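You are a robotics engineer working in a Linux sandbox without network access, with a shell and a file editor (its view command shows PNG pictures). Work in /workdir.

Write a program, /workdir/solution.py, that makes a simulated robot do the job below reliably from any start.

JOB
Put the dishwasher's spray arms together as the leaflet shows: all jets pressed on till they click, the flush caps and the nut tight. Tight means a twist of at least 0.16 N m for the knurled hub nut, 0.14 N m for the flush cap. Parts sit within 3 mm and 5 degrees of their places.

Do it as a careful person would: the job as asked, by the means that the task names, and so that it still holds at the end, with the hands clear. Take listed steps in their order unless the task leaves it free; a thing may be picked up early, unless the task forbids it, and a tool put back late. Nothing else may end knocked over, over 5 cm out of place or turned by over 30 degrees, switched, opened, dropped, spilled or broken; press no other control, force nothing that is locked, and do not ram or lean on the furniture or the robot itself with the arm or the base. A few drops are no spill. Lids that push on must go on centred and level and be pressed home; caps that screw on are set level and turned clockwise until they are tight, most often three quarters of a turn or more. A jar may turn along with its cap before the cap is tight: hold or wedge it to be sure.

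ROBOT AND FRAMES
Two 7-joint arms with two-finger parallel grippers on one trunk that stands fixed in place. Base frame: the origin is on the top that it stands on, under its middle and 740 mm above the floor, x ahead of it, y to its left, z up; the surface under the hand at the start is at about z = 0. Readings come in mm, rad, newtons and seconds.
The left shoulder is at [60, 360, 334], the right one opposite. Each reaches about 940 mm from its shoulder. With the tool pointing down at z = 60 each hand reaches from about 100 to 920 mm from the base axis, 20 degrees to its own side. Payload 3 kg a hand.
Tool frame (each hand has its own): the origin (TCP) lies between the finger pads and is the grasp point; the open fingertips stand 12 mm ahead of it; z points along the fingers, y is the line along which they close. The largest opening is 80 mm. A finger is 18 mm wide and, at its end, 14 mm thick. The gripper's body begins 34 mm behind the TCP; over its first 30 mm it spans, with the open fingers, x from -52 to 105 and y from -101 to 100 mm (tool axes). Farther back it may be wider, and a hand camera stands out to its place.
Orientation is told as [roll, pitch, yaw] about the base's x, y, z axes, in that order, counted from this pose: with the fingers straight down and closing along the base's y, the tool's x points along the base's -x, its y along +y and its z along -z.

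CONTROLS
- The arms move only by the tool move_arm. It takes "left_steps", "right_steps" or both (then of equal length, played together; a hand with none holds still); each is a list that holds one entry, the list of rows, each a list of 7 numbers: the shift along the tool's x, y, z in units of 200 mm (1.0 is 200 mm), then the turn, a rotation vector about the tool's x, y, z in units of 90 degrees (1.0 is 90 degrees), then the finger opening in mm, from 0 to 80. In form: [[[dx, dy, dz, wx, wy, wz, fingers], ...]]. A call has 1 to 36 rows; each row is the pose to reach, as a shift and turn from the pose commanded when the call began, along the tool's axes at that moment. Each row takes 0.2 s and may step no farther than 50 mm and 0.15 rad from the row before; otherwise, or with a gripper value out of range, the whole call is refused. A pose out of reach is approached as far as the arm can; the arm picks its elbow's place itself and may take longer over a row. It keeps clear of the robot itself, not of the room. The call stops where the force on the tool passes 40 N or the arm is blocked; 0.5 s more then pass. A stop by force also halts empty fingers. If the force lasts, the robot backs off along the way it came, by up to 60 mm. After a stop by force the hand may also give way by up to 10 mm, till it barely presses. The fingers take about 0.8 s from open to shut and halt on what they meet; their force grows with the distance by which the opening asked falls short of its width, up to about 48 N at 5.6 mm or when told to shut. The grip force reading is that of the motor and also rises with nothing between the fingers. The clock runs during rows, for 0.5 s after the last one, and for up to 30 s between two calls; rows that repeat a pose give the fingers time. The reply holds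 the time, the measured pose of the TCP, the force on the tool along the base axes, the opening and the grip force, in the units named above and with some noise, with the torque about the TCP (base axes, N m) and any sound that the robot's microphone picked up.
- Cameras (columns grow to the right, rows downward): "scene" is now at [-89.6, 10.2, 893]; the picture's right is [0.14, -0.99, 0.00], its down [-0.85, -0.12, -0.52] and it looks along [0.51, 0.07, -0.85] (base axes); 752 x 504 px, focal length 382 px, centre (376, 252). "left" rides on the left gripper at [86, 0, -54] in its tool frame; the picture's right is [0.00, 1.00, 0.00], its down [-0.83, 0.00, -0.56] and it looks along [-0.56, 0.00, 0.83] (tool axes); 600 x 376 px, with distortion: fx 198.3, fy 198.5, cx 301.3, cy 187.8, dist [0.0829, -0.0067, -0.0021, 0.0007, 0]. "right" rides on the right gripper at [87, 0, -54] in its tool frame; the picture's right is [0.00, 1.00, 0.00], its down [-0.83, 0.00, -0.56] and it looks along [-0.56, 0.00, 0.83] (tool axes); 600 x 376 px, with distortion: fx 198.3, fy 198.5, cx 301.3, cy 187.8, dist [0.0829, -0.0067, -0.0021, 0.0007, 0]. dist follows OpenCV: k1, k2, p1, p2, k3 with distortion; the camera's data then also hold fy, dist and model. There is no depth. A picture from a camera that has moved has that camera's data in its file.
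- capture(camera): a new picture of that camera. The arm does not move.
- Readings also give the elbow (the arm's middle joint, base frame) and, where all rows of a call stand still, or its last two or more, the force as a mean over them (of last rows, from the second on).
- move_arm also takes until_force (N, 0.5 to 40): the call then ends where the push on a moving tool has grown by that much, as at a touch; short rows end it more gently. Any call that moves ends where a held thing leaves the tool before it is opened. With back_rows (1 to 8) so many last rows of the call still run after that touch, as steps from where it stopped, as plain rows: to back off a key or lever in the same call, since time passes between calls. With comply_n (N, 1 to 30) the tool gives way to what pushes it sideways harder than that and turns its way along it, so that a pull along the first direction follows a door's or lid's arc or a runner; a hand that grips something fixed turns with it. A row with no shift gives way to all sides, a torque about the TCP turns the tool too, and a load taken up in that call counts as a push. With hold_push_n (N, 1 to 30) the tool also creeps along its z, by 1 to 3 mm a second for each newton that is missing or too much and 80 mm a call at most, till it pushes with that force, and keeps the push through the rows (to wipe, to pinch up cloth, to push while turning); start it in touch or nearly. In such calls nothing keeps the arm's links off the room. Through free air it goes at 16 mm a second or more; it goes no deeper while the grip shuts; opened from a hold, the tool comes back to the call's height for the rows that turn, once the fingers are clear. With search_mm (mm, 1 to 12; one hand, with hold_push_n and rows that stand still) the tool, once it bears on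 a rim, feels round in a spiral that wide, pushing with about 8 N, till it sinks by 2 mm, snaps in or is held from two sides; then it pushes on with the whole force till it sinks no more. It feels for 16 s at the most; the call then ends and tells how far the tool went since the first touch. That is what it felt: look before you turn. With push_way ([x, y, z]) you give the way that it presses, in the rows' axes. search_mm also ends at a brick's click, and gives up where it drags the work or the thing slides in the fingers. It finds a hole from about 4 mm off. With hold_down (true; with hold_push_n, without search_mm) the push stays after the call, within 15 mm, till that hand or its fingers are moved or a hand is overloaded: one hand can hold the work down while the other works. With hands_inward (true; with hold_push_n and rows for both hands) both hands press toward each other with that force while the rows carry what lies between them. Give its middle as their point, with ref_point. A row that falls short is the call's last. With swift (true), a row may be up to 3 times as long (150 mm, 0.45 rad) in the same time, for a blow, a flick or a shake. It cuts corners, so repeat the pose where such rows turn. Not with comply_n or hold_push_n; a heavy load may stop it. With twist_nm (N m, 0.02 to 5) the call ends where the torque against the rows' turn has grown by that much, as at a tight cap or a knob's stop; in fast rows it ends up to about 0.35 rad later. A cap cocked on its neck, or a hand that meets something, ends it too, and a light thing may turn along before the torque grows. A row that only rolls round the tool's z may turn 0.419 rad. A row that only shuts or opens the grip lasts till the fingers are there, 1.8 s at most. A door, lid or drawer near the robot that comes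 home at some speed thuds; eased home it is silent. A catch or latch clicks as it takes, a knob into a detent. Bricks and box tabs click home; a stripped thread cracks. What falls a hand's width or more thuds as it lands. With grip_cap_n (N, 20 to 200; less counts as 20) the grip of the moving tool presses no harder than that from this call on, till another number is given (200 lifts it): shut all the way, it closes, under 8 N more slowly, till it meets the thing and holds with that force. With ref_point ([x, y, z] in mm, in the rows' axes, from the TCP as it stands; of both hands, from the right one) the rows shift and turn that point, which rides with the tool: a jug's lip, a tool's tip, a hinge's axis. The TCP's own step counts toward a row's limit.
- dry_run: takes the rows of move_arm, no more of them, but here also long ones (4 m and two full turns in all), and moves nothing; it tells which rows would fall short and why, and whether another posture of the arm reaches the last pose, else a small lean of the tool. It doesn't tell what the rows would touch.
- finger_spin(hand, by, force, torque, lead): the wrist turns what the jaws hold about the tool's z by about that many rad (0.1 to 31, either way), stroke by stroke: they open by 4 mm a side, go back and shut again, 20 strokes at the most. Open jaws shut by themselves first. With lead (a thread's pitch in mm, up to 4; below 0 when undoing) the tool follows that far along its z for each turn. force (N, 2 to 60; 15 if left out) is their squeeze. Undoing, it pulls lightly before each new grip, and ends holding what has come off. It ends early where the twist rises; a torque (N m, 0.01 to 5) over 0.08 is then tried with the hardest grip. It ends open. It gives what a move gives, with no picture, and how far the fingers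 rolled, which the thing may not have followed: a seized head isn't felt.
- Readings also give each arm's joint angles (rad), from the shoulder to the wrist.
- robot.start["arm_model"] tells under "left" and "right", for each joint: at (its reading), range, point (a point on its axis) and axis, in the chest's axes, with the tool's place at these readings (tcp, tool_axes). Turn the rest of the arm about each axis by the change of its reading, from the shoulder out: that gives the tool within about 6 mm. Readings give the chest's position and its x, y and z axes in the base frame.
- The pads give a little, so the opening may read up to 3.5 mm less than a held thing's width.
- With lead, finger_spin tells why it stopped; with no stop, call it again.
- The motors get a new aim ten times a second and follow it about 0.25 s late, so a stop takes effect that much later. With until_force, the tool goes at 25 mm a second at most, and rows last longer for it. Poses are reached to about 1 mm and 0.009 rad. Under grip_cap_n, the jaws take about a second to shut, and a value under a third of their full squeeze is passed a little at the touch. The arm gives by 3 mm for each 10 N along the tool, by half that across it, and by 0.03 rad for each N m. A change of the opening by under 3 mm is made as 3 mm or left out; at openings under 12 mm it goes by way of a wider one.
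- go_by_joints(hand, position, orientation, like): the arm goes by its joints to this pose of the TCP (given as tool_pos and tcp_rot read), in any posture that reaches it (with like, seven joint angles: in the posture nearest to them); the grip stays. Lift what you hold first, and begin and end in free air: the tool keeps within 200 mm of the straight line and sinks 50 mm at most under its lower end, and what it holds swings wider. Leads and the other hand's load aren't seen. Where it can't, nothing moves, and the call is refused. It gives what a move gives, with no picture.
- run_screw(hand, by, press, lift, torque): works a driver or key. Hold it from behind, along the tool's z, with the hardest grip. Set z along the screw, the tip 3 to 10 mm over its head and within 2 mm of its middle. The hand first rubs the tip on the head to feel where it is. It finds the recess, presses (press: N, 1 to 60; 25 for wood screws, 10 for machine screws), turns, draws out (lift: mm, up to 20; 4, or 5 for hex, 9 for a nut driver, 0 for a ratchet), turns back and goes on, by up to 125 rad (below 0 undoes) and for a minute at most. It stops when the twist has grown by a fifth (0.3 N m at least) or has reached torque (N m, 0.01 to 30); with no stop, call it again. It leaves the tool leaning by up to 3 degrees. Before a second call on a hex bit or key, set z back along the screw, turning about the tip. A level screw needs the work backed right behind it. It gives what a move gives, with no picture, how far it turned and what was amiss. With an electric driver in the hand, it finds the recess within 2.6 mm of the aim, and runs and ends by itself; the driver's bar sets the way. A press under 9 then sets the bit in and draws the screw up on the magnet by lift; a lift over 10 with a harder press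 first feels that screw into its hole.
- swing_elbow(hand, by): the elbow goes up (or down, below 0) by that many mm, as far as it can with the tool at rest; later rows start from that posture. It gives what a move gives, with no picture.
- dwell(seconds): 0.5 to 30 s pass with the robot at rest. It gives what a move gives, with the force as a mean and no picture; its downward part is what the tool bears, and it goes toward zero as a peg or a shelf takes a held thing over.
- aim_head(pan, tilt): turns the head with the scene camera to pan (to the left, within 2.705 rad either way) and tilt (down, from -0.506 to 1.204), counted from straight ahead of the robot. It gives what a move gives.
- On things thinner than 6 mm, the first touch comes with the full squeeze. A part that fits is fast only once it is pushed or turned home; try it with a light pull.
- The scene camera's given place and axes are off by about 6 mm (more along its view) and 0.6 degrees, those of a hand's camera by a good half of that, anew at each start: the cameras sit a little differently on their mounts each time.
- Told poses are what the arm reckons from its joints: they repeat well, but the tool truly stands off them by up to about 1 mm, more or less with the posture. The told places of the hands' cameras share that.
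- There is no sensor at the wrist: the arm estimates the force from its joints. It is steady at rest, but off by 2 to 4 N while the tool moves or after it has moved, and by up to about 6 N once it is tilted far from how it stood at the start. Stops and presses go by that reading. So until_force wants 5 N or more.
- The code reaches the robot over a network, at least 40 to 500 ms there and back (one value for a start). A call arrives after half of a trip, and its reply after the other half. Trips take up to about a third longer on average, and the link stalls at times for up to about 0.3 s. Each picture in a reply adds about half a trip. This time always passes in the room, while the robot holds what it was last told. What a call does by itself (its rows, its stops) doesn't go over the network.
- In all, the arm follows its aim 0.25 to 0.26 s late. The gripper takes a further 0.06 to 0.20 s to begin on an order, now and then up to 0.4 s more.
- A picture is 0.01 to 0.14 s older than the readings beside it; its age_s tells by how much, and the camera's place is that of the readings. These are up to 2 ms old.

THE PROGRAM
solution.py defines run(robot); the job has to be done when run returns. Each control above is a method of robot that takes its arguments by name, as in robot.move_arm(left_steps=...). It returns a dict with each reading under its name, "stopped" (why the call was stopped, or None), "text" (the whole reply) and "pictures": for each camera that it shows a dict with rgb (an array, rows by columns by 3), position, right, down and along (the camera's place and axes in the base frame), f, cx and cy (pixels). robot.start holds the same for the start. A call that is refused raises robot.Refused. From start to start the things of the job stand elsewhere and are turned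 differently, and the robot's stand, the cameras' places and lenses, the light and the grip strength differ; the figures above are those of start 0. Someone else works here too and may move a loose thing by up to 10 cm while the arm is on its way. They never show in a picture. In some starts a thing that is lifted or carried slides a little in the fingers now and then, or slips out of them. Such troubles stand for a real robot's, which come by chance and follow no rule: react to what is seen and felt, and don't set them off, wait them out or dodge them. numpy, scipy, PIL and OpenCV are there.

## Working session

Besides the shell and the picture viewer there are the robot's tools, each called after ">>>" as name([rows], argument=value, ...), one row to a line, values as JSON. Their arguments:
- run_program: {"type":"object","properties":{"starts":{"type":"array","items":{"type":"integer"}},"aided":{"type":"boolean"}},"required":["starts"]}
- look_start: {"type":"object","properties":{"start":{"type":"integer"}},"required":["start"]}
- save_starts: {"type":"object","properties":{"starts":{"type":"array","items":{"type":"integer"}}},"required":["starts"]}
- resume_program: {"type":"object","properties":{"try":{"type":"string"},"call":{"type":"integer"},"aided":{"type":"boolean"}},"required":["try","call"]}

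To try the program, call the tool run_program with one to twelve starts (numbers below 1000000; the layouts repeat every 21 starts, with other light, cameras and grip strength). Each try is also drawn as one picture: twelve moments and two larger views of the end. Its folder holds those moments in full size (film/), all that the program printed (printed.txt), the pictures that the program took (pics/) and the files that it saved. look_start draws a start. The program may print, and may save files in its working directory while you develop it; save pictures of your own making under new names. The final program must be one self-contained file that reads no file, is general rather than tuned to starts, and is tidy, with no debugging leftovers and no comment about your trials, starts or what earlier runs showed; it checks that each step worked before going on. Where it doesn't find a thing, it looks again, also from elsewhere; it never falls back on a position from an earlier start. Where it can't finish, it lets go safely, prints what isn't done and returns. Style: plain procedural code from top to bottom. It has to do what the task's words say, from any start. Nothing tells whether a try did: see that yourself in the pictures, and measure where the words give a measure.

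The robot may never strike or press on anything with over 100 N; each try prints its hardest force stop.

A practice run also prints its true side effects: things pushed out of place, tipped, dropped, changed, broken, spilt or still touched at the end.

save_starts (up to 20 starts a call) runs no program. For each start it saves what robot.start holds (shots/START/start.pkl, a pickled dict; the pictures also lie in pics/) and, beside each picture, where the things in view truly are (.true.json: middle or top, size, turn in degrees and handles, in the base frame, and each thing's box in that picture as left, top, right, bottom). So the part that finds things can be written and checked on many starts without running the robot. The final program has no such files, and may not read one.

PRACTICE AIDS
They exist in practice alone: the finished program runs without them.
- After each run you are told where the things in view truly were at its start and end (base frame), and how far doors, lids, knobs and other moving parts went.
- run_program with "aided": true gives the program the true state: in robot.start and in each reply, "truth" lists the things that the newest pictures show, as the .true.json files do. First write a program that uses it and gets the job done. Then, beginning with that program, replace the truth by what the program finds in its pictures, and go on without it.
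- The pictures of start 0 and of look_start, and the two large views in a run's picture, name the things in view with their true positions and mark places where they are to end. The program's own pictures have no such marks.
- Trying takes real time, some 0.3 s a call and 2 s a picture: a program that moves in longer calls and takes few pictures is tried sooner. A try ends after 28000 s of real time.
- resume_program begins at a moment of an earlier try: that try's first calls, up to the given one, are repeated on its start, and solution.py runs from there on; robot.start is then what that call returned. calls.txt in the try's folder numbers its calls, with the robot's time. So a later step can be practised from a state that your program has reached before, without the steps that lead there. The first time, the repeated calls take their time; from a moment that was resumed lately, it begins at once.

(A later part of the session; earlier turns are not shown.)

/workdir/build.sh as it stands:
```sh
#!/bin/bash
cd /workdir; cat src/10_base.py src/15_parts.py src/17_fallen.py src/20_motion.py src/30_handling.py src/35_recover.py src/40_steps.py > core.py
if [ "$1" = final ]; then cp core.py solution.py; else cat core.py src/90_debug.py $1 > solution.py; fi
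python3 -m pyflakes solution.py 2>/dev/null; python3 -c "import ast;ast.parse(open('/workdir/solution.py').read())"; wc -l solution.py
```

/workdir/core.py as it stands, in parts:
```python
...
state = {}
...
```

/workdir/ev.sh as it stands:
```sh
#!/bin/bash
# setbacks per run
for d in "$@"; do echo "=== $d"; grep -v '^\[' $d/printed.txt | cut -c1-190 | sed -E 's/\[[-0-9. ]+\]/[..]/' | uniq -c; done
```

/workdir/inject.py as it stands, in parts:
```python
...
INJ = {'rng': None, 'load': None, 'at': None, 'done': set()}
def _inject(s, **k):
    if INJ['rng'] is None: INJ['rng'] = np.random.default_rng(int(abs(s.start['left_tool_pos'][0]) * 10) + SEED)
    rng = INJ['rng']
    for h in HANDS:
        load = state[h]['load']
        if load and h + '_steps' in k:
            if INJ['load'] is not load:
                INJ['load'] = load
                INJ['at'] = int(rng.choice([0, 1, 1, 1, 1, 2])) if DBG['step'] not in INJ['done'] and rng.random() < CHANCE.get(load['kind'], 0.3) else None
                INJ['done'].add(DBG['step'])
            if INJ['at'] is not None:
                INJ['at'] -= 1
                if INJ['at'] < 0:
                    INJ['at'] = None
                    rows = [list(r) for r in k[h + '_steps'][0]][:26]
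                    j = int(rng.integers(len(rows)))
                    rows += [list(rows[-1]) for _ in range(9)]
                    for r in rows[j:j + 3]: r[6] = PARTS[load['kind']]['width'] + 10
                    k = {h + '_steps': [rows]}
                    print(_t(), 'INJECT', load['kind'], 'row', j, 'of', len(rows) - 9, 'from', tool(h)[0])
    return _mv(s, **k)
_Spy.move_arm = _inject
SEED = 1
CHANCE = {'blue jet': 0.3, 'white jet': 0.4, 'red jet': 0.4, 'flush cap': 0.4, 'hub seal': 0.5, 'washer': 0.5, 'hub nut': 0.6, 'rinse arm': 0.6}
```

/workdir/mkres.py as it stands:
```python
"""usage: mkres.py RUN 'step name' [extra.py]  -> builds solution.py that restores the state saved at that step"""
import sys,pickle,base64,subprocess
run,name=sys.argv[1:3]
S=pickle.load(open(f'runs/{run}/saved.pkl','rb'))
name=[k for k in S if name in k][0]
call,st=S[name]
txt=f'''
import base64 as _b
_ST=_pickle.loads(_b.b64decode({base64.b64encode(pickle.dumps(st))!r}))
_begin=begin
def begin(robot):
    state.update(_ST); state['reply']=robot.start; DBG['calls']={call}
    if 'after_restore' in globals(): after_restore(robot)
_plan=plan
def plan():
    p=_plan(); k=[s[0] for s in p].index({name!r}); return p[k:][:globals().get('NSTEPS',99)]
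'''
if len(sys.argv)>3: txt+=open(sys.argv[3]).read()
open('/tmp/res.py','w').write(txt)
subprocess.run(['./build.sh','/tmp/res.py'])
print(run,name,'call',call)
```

```bash
cd /workdir; ./ev.sh runs/031_*; grep -v "lower\|fingers\|HELD\|locate_arm\|SWING" runs/031_start47/printed.txt | head -70 | cut -c1-220
```

```text
=== runs/031_start47
      1 put on the right flush cap: its top is -3.9 mm off the height it should have
      1 put on the right flush cap: the flush cap slipped out of the fingers
      1 put on the right flush cap: the grip missed the fallen flush cap
      1 The spray arms are assembled.
[  336.2 #268] ===== put on the right flush cap (cpu 0)
[  343.9 #272] feel_top  right [ 429.33 -164.53   38.  ] 22 -> -3.90 p=[ 429.1 -164.6   46.5] F=[0.8, 0.7, 1.5] Tz=-0.21 w=22.1 gf=0.1
put on the right flush cap: its top is -3.9 mm off the height it should have
[  410.5 #326] fit [ 465.2 -200.1    7.3] [-43. 179.] score 0.75
[  410.5 #326] fit [ 448.9 -198.9   36.5] [ 91. 122.] score 0.23
[  410.5 #326] fit [ 425.  -157.4   36.1] [-178.   71.] score 0.23
[  410.5 #326] examine  right flush cap [ 466.  -200.1   12. ] -> (([ 465.22 -200.09    7.33],[-0. -0. -1.])) TRUE []
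[  429.2 #334] grasp  right flush cap [ 465.22 -200.09    0.19] [ 465.22 -200.09   15.59] [0. 0. 0.] -> True 
[  434.6 #337] EVENT {'stopped': 'stopped in row 9 (right hand): the held thing left the tool; the commanded pose is now the measured one'} [301.3, -97.1, 74.0] [-0.5, -0.4, 2.2] 0.0
[  441.8 #341] JOINTS right [0.682, -0.775, -0.969, 2.829, -0.77, 0.979, 0.372] -> [-0.316, -0.499, 0.136, 2.883, 0.091, 0.756, -0.267] [386.6, -425.3, 220.3] None
[  505.4 #392] fit [301.7 -96.3   6.1] [103. 177.] score 0.75
[  505.4 #392] fit [ 294.3 -120.6   41. ] [142.  97.] score 0.24
[  505.4 #392] fit [293.3 -63.5  61.5] [-99.  64.] score 0.23
[  505.4 #392] examine  right flush cap [302.5 -96.6  12. ] -> (([301.67 -96.34   6.14],[-0. -0. -1.])) TRUE []
[  525.3 #400] grasp  right flush cap [301.67 -96.34  -0.99] [301.67 -96.34  14.41] [0. 0. 0.] -> True 
[  536.2 #405] carry_clear  right flush cap [301.67 -96.34   6.14] [-0. -0. -1.] -> None 
[  550.5 #412] fit [301.9 -95.5   6.8] [ 89. 176.] score 0.78
[  550.5 #412] fit [290.7 -92.7  26.3] [115. 165.] score 0.23
[  550.5 #412] fit [ 294.9 -119.6   43.5] [143.  96.] score 0.25
[  550.5 #412] examine  left flush cap [301.09 -96.56   0.  ] -> (([301.94 -95.48   6.76],[-0. -0. -1.])) TRUE []
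[  566.0 #416] grasp  left flush cap [298.28 -95.48   3.6 ] [298.28 -95.48  16.  ] [ 0.   -0.55  0.  ] -> False 
put on the right flush cap: the grip missed the fallen flush cap
[  575.6 #420] JOINTS left [0.403, -0.611, -0.916, 2.775, -0.635, 0.871, 0.03] -> [-0.531, -0.405, 0.098, 2.813, 0.059, 0.726, -0.483] [384.5, 513.4, 219.9] None
[  635.9 #471] fit [244.  -65.1   6.1] [102. 177.] score 0.75
[  635.9 #471] fit [236.1 -91.2  42.8] [138.  90.] score 0.24
[  635.9 #471] fit [233.5 -98.   64.3] [83. 56.] score 0.21
[  635.9 #471] examine  right flush cap [244.  -67.6  12. ] -> (([243.99 -65.07   6.14],[-0. -0. -1.])) TRUE []
[  656.1 #480] grasp  right flush cap [243.99 -65.07  -1.  ] [243.99 -65.07  14.4 ] [0. 0. 0.] -> True 
[  669.3 #487] carry_clear  right flush cap [243.99 -65.07   6.14] [-0. -0. -1.] -> None 
[  684.1 #493] JOINTS left [-0.993, -0.126, 2.073, 2.309, 0.157, 0.775, 0.983] -> [-0.215, 0.236, 1.307, 2.3, -0.318, 0.798, 1.321] [303.0, -96.8, 219.8] None
[  689.6 #498] fit [302.  -96.1   6.2] [133. 177.] score 0.77
[  689.6 #498] fit [ 295.5 -120.1   45. ] [143.  95.] score 0.24
[  689.6 #498] fit [ 335.7 -122.9   65.4] [175.  84.] score 0.22
[  689.6 #498] examine  left flush cap [301.09 -96.56   0.  ] -> (([302.04 -96.1    6.17],[-0. -0. -1.])) TRUE []
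[  703.4 #501] grasp  left flush cap [298.38 -96.1    3.6 ] [298.38 -96.1   16.  ] [ 0.   -0.55  0.  ] -> True 
[  713.6 #505] turn_over  left flush cap [302.04 -96.1    6.17] [-0. -0. -1.] -> None 
[  722.4 #511] fit [305.4 -96.1  17.5] [179.  95.] score 0.54
[  722.4 #511] fit [ 290.6 -121.7   51. ] [167.  63.] score 0.2
[  722.4 #511] fit [291.6 -70.9  50.4] [-171.   62.] score 0.23
[  722.4 #511] examine  left flush cap [301.09 -96.56   0.  ] -> (([305.43 -96.07  17.45],[-1.    0.02 -0.1 ])) TRUE [([304.0, -96.0, 16.0], 95)]
[  739.3 #518] grasp  left flush cap [301.77 -96.02  11.02] [301.77 -96.02  23.42] [-0.01 -0.55 -0.01] -> True 
[  749.1 #522] turn_over  left flush cap [305.43 -96.07  17.45] [-1.    0.02 -0.1 ] -> None 
[  757.8 #528] fit [304.  -96.1   7.9] [23.  9.] score 0.62
[  757.8 #528] fit [ 346.  -112.1   50.5] [ 3. 15.] score 0.23
[  757.8 #528] fit [347.2 -81.2  50.1] [ 2. 16.] score 0.23
[  757.8 #528] examine  left flush cap [301.09 -96.56   0.  ] -> (([304.02 -96.06   7.92],[0. 0. 1.])) TRUE [([302.0, -96.0, 7.0], 0)]
[  757.8 #528] recover  right flush cap -> None 
[  770.5 #531] JOINTS left [0.278, -0.546, -0.791, 2.789, -0.524, 0.829, -0.056] -> [-0.48, -0.405, 0.033, 2.813, 0.024, 0.735, -0.463] [381.5, 515.0, 219.5] None
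[  779.0 #540] closer flush cap [302.83 -97.4    0.  ] tri [301.64 -97.27   1.59] 0.11
[  783.7 #543] closer flush cap [302.83 -97.4    0.  ] tri [301.97 -97.33   0.98] 0.17
[  787.3 #545] grasp  right flush cap [302.83 -97.4    0.  ] [302.83 -97.4   15.4 ] [0. 0. 0.] -> True 
[  792.0 #549] check_load {..} right -> [ 0.4  -0.55] 
[  807.5 #557] feel_top  right [ 428.7  -165.02   38.  ] 22 -> -0.10 p=[ 428.6 -164.5   50.3] F=[0.2, 0.7, 2.0] Tz=0.0 w=22.6 gf=0.0
[  808.8 #558] ===== tighten the right flush cap (cpu 44)
[  874.2 #597] EVENT {'stopped': 'stopped in row 8 (right hand): the torque grew by the amount asked; the commanded pose is now the measured one'} [428.2, -164.7, 37.2] [1.4, 1.4, 2.8] 30.7
[  890.1 #612] twist_tight  right 0.15 -> True p=[ 427.9 -167.9   38.3] F=[-1.1, -5.5, 0.8] Tz=0.73 w=30.0 gf=38.9
[  905.7 #619] feel_top  right [ 428.86 -165.68   34.  ] 22 -> 0.00 p=[ 428.5 -165.6   46.4] F=[-0.1, 0.9, 2.0] Tz=-0.1 w=22.1 gf=0.1
The spray arms are assembled.
```

```bash
cd /workdir; grep -n "#41[2-9]\]\|#49[89]\]\|#50[0-5]\]" runs/031_start47/printed.txt | cut -c1-220; ls runs/031_start47/film | head -20; sed -n 412,421p runs/031_start47/calls.txt
```

```text
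30:[  550.5 #412] fit [301.9 -95.5   6.8] [ 89. 176.] score 0.78
31:[  550.5 #412] fit [290.7 -92.7  26.3] [115. 165.] score 0.23
32:[  550.5 #412] fit [ 294.9 -119.6   43.5] [143.  96.] score 0.25
33:[  550.5 #412] examine  left flush cap [301.09 -96.56   0.  ] -> (([301.94 -95.48   6.76],[-0. -0. -1.])) TRUE []
34:[  563.2 #414] lower  left [298.28 -95.48  16.  ] [ 0.   -0.55  0.  ] -> -0.20 p=[298.6 -96.   15.8] F=[-0.9, 0.7, 0.0] Tz=-0.13 w=38.9 gf=0.0
35:[  564.5 #415] fingers  left 0 -> None p=[298.6 -95.9  15.8] F=[-0.9, 0.2, 0.3] Tz=-0.1 w=0.0 gf=31.7
36:[  566.0 #416] fingers  left 39.40 -> None p=[298.7 -95.9  15.8] F=[-0.9, 0.4, 0.3] Tz=-0.1 w=38.9 gf=0.0
37:[  566.0 #416] grasp  left flush cap [298.28 -95.48   3.6 ] [298.28 -95.48  16.  ] [ 0.   -0.55  0.  ] -> False 
56:[  689.6 #498] fit [302.  -96.1   6.2] [133. 177.] score 0.77
57:[  689.6 #498] fit [ 295.5 -120.1   45. ] [143.  95.] score 0.24
58:[  689.6 #498] fit [ 335.7 -122.9   65.4] [175.  84.] score 0.22
59:[  689.6 #498] examine  left flush cap [301.09 -96.56   0.  ] -> (([302.04 -96.1    6.17],[-0. -0. -1.])) TRUE []
60:[  702.2 #500] lower  left [298.38 -96.1   16.  ] [ 0.   -0.55  0.  ] -> -0.20 p=[298.  -96.8  15.8] F=[1.5, 1.1, -0.9] Tz=-0.14 w=38.9 gf=0.0
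61:[  703.4 #501] fingers  left 0 -> None p=[298.  -96.8  15.9] F=[1.5, 1.0, -0.6] Tz=-0.14 w=30.5 gf=41.1
62:[  703.4 #501] grasp  left flush cap [298.38 -96.1    3.6 ] [298.38 -96.1   16.  ] [ 0.   -0.55  0.  ] -> True 
63:[  709.7 #503] lower  left [311.11 -96.8   19.77] [0.   0.88 0.  ] -> 0.93 p=[311.2 -96.7  20.7] F=[1.5, -0.4, 0.0] Tz=-0.32 w=30.5 gf=41.4
64:[  711.3 #504] fingers  left 38.50 -> None p=[311.2 -96.7  20.6] F=[1.5, -0.9, -0.8] Tz=-0.32 w=38.4 gf=0.0
65:[  713.6 #505] turn_over  left flush cap [302.04 -96.1    6.17] [-0. -0. -1.] -> None 
00_334s.png
01_371s.png
02_392s.png
03_439s.png
04_488s.png
05_544s.png
06_573s.png
07_636s.png
08_706s.png
09_786s.png
10_829s.png
11_913s.png
412 550.7 s capture
413 560.5 s move_arm
414 563.2 s move_arm
415 564.5 s move_arm
416 566.0 s move_arm
417 567.9 s move_arm
418 572.2 s move_arm
419 573.1 s move_arm
420 575.6 s go_by_joints
421 577.1 s move_arm
```

```bash
cd /workdir; cat > /tmp/x.py <<'EOF'
def after_restore(robot):
    state["astray"].add("flush cap"); state["last seen"]["flush cap"] = np.array([500.,-400,110]); DBG['calls']=470
    state['right']['width']=40
EOF
python3 mkres.py 028_start61 "put on the left flush cap" /tmp/x.py
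```

```text
1412 solution.py
028_start61 put on the left flush cap call 452
```

>>> resume_program(try="028_start61", call=470, aided=true)

```text
start 61: the program ran to its end; ended at 1442 s after 625 calls; force stops 0; side effects: none; picture: runs/032_start61/film.png
truly, at the start (base frame, mm): wash arm middle [425.0, -75.0, 34.0], turned -95.0 degrees; hub seal middle [359.0, -468.0, 14.0], turned -90.0 degrees; rinse arm middle [471.0, -391.0, 15.0], turned -90.0 degrees; bearing washer middle [413.0, -468.0, 14.0], turned -90.0 degrees; knurled hub nut middle [471.0, -468.0, 11.0], turned -90.0 degrees; blue wash jet middle [319.0, 359.0, 13.0], turned -93.0 degrees; blue wash jet middle [459.0, 255.0, 13.0], turned -105.0 degrees; blue wash jet middle [376.0, 355.0, 13.0], turned -93.0 degrees; blue wash jet middle [536.0, 255.0, 13.0], turned 96.0 degrees; blue wash jet middle [433.0, 352.0, 13.0], turned -93.0 degrees; blue wash jet middle [536.0, 123.0, 9.0], turned -89.0 degrees; flush cap middle [531.0, -468.0, 11.0], turned -90.0 degrees; flush cap middle [589.0, -468.0, 11.0], turned -90.0 degrees; red rinse jet middle [491.0, 349.0, 13.0], turned -93.0 degrees; white rinse jet middle [568.0, 75.0, 9.0], turned -143.0 degrees; white rinse jet middle [548.0, 345.0, 13.0], turned -93.0 degrees
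truly, at the end (base frame, mm): wash arm middle [420.0, -72.0, 34.0], turned -93.0 degrees; rinse arm middle [420.0, -72.0, 43.0], turned -92.0 degrees; bearing washer middle [420.0, -72.0, 50.0], turned -92.0 degrees; knurled hub nut middle [420.0, -72.0, 59.0], turned -90.0 degrees; blue wash jet middle [427.0, 82.0, 29.0], turned -90.0 degrees; blue wash jet middle [413.0, -225.0, 29.0], turned -97.0 degrees; blue wash jet middle [425.0, 40.0, 29.0], turned -90.0 degrees; blue wash jet middle [415.0, -183.0, 29.0], turned 10.0 degrees; blue wash jet middle [423.0, -2.0, 29.0], turned -90.0 degrees; blue wash jet middle [417.0, -142.0, 29.0], turned -85.0 degrees; flush cap middle [411.0, -279.0, 27.0], turned -68.0 degrees; flush cap middle [429.0, 136.0, 27.0], turned 126.0 degrees; red rinse jet middle [544.0, -76.0, 56.0], turned -101.0 degrees; white rinse jet middle [492.0, -74.0, 56.0], turned -143.0 degrees; white rinse jet middle [348.0, -69.0, 56.0], turned -92.0 degrees; red rinse jet middle [296.0, -67.0, 56.0], turned -140.0 degrees
truly, parts that move: salad spinner basket turns from 0 (shut) to 360 (open) degrees: -0 at the start, -0 to -0 on the way, -0 at the end
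#1033] lower  left [543.9  -75.32  65.8 ] [0. 0. 0.] -> 0.40 p=[543.5 -76.2  66.2] F=[0.9, -1.3, 1.0] Tz=0.08 w=17.3 gf=49.6
[ 1372.0 #1037] EVENT {'heard': 'snap'} [543.8, -76.9, 65.3] [-2.3, 2.2, 15.5] 17.3
[ 1372.9 #1038] press  left {'left': '1.00', 'right': '0.98'} -> True p=[542.7 -75.5  65.4] F=[0.7, -0.5, -0.7] Tz=0.05 w=17.3 gf=49.0
[ 1373.9 #1039] fingers  left 25.30 -> None p=[542.7 -75.7  65.6] F=[0.3, -0.5, -0.1] Tz=0.06 w=25.3 gf=0.0
[ 1378.9 #1043] locate_arm  left 0 -> ({..},{..}) arm=[419.5 -71.7] 87.6
[ 1380.6 #1045] ===== press on the red jet at -124 mm (cpu 32)
[ 1384.5 #1048] locate_arm  left 0 -> ({..},{..}) arm=[419.8 -71.4] 87.6
[ 1394.7 #1060] closer red jet [557.02 175.61   0.  ] tri [556.71 175.55   0.91] 0.26
[ 1398.0 #1061] lower  left [557.02 175.61  37.4 ] [0. 0. 0.] -> 0.70 p=[557.3 175.1  38.1] F=[1.5, -1.6, 0.4] Tz=-0.01 w=25.3 gf=0.1
[ 1401.0 #1066] closer red jet [557.02 175.61   0.  ] tri [556.95 175.62   0.35] 0.32
[ 1403.3 #1067] lower  left [557.02 175.61  16.9 ] [0. 0. 0.] -> 0.00 p=[557.  175.1  16.9] F=[-0.2, -1.7, 1.5] Tz=0.2 w=25.3 gf=0.0
[ 1404.3 #1068] fingers  left 0 -> None p=[556.9 175.1  16.9] F=[-0.2, -1.7, 1.5] Tz=0.21 w=17.3 gf=49.1
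[ 1404.3 #1068] grasp  left red jet [557.02 175.61   0.  ] [557.02 175.61  16.9 ] [0. 0. 0.] -> True 
[ 1408.0 #1071] HELD red rinse jet true-assumed [121.8  -4.  -46.4] tilt 0
[ 1408.0 #1071] locate_arm  left 0 -> ({..},{..}) arm=[419.9 -71.6] 87.6
[ 1409.7 #1073] HELD red rinse jet true-assumed [247.   -9.9 -59.8] tilt 0
[ 1409.7 #1073] check_load {..} left -> [ 0.94 -0.08] 
[ 1418.0 #1076] lower  right [549.28 -68.49  81.91] [0.   0.2  0.45] -> -0.31 p=[548.9 -67.7  81.6] F=[0.8, -1.9, 0.7] Tz=-0.01 w=0.0 gf=37.6
[ 1421.0 #1077] lower  left [295.87 -67.47  74.9 ] [0. 0. 0.] -> -0.30 p=[295.5 -67.7  74.6] F=[0.1, -0.9, 1.2] Tz=0.14 w=17.3 gf=48.9
[ 1421.8 #1079] HELD red rinse jet true-assumed [247.1  -8.4  -9.9] tilt 0
[ 1424.6 #1081] lower  left [295.87 -67.47  65.9 ] [0. 0. 0.] -> -0.50 p=[296.1 -66.9  65.4] F=[0.2, -1.3, 2.4] Tz=0.13 w=17.3 gf=48.6
[ 1427.7 #1085] EVENT {'heard': 'snap'} [296.1, -67.9, 64.5] [-2.8, 2.9, 21.5] 17.3
[ 1428.4 #1086] press  left {'left': '1.00', 'right': '0.98'} -> True p=[296.1 -67.   64.6] F=[0.7, -1.6, 0.9] Tz=0.06 w=17.3 gf=48.8
[ 1429.9 #1087] fingers  left 25.30 -> None p=[296.1 -67.1  64.6] F=[0.5, -1.2, 0.1] Tz=0.06 w=25.3 gf=0.1
[ 1435.2 #1091] locate_arm  left 0 -> ({..},{..}) arm=[420.  -71.5] 87.6
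The spray arms are assembled.
```

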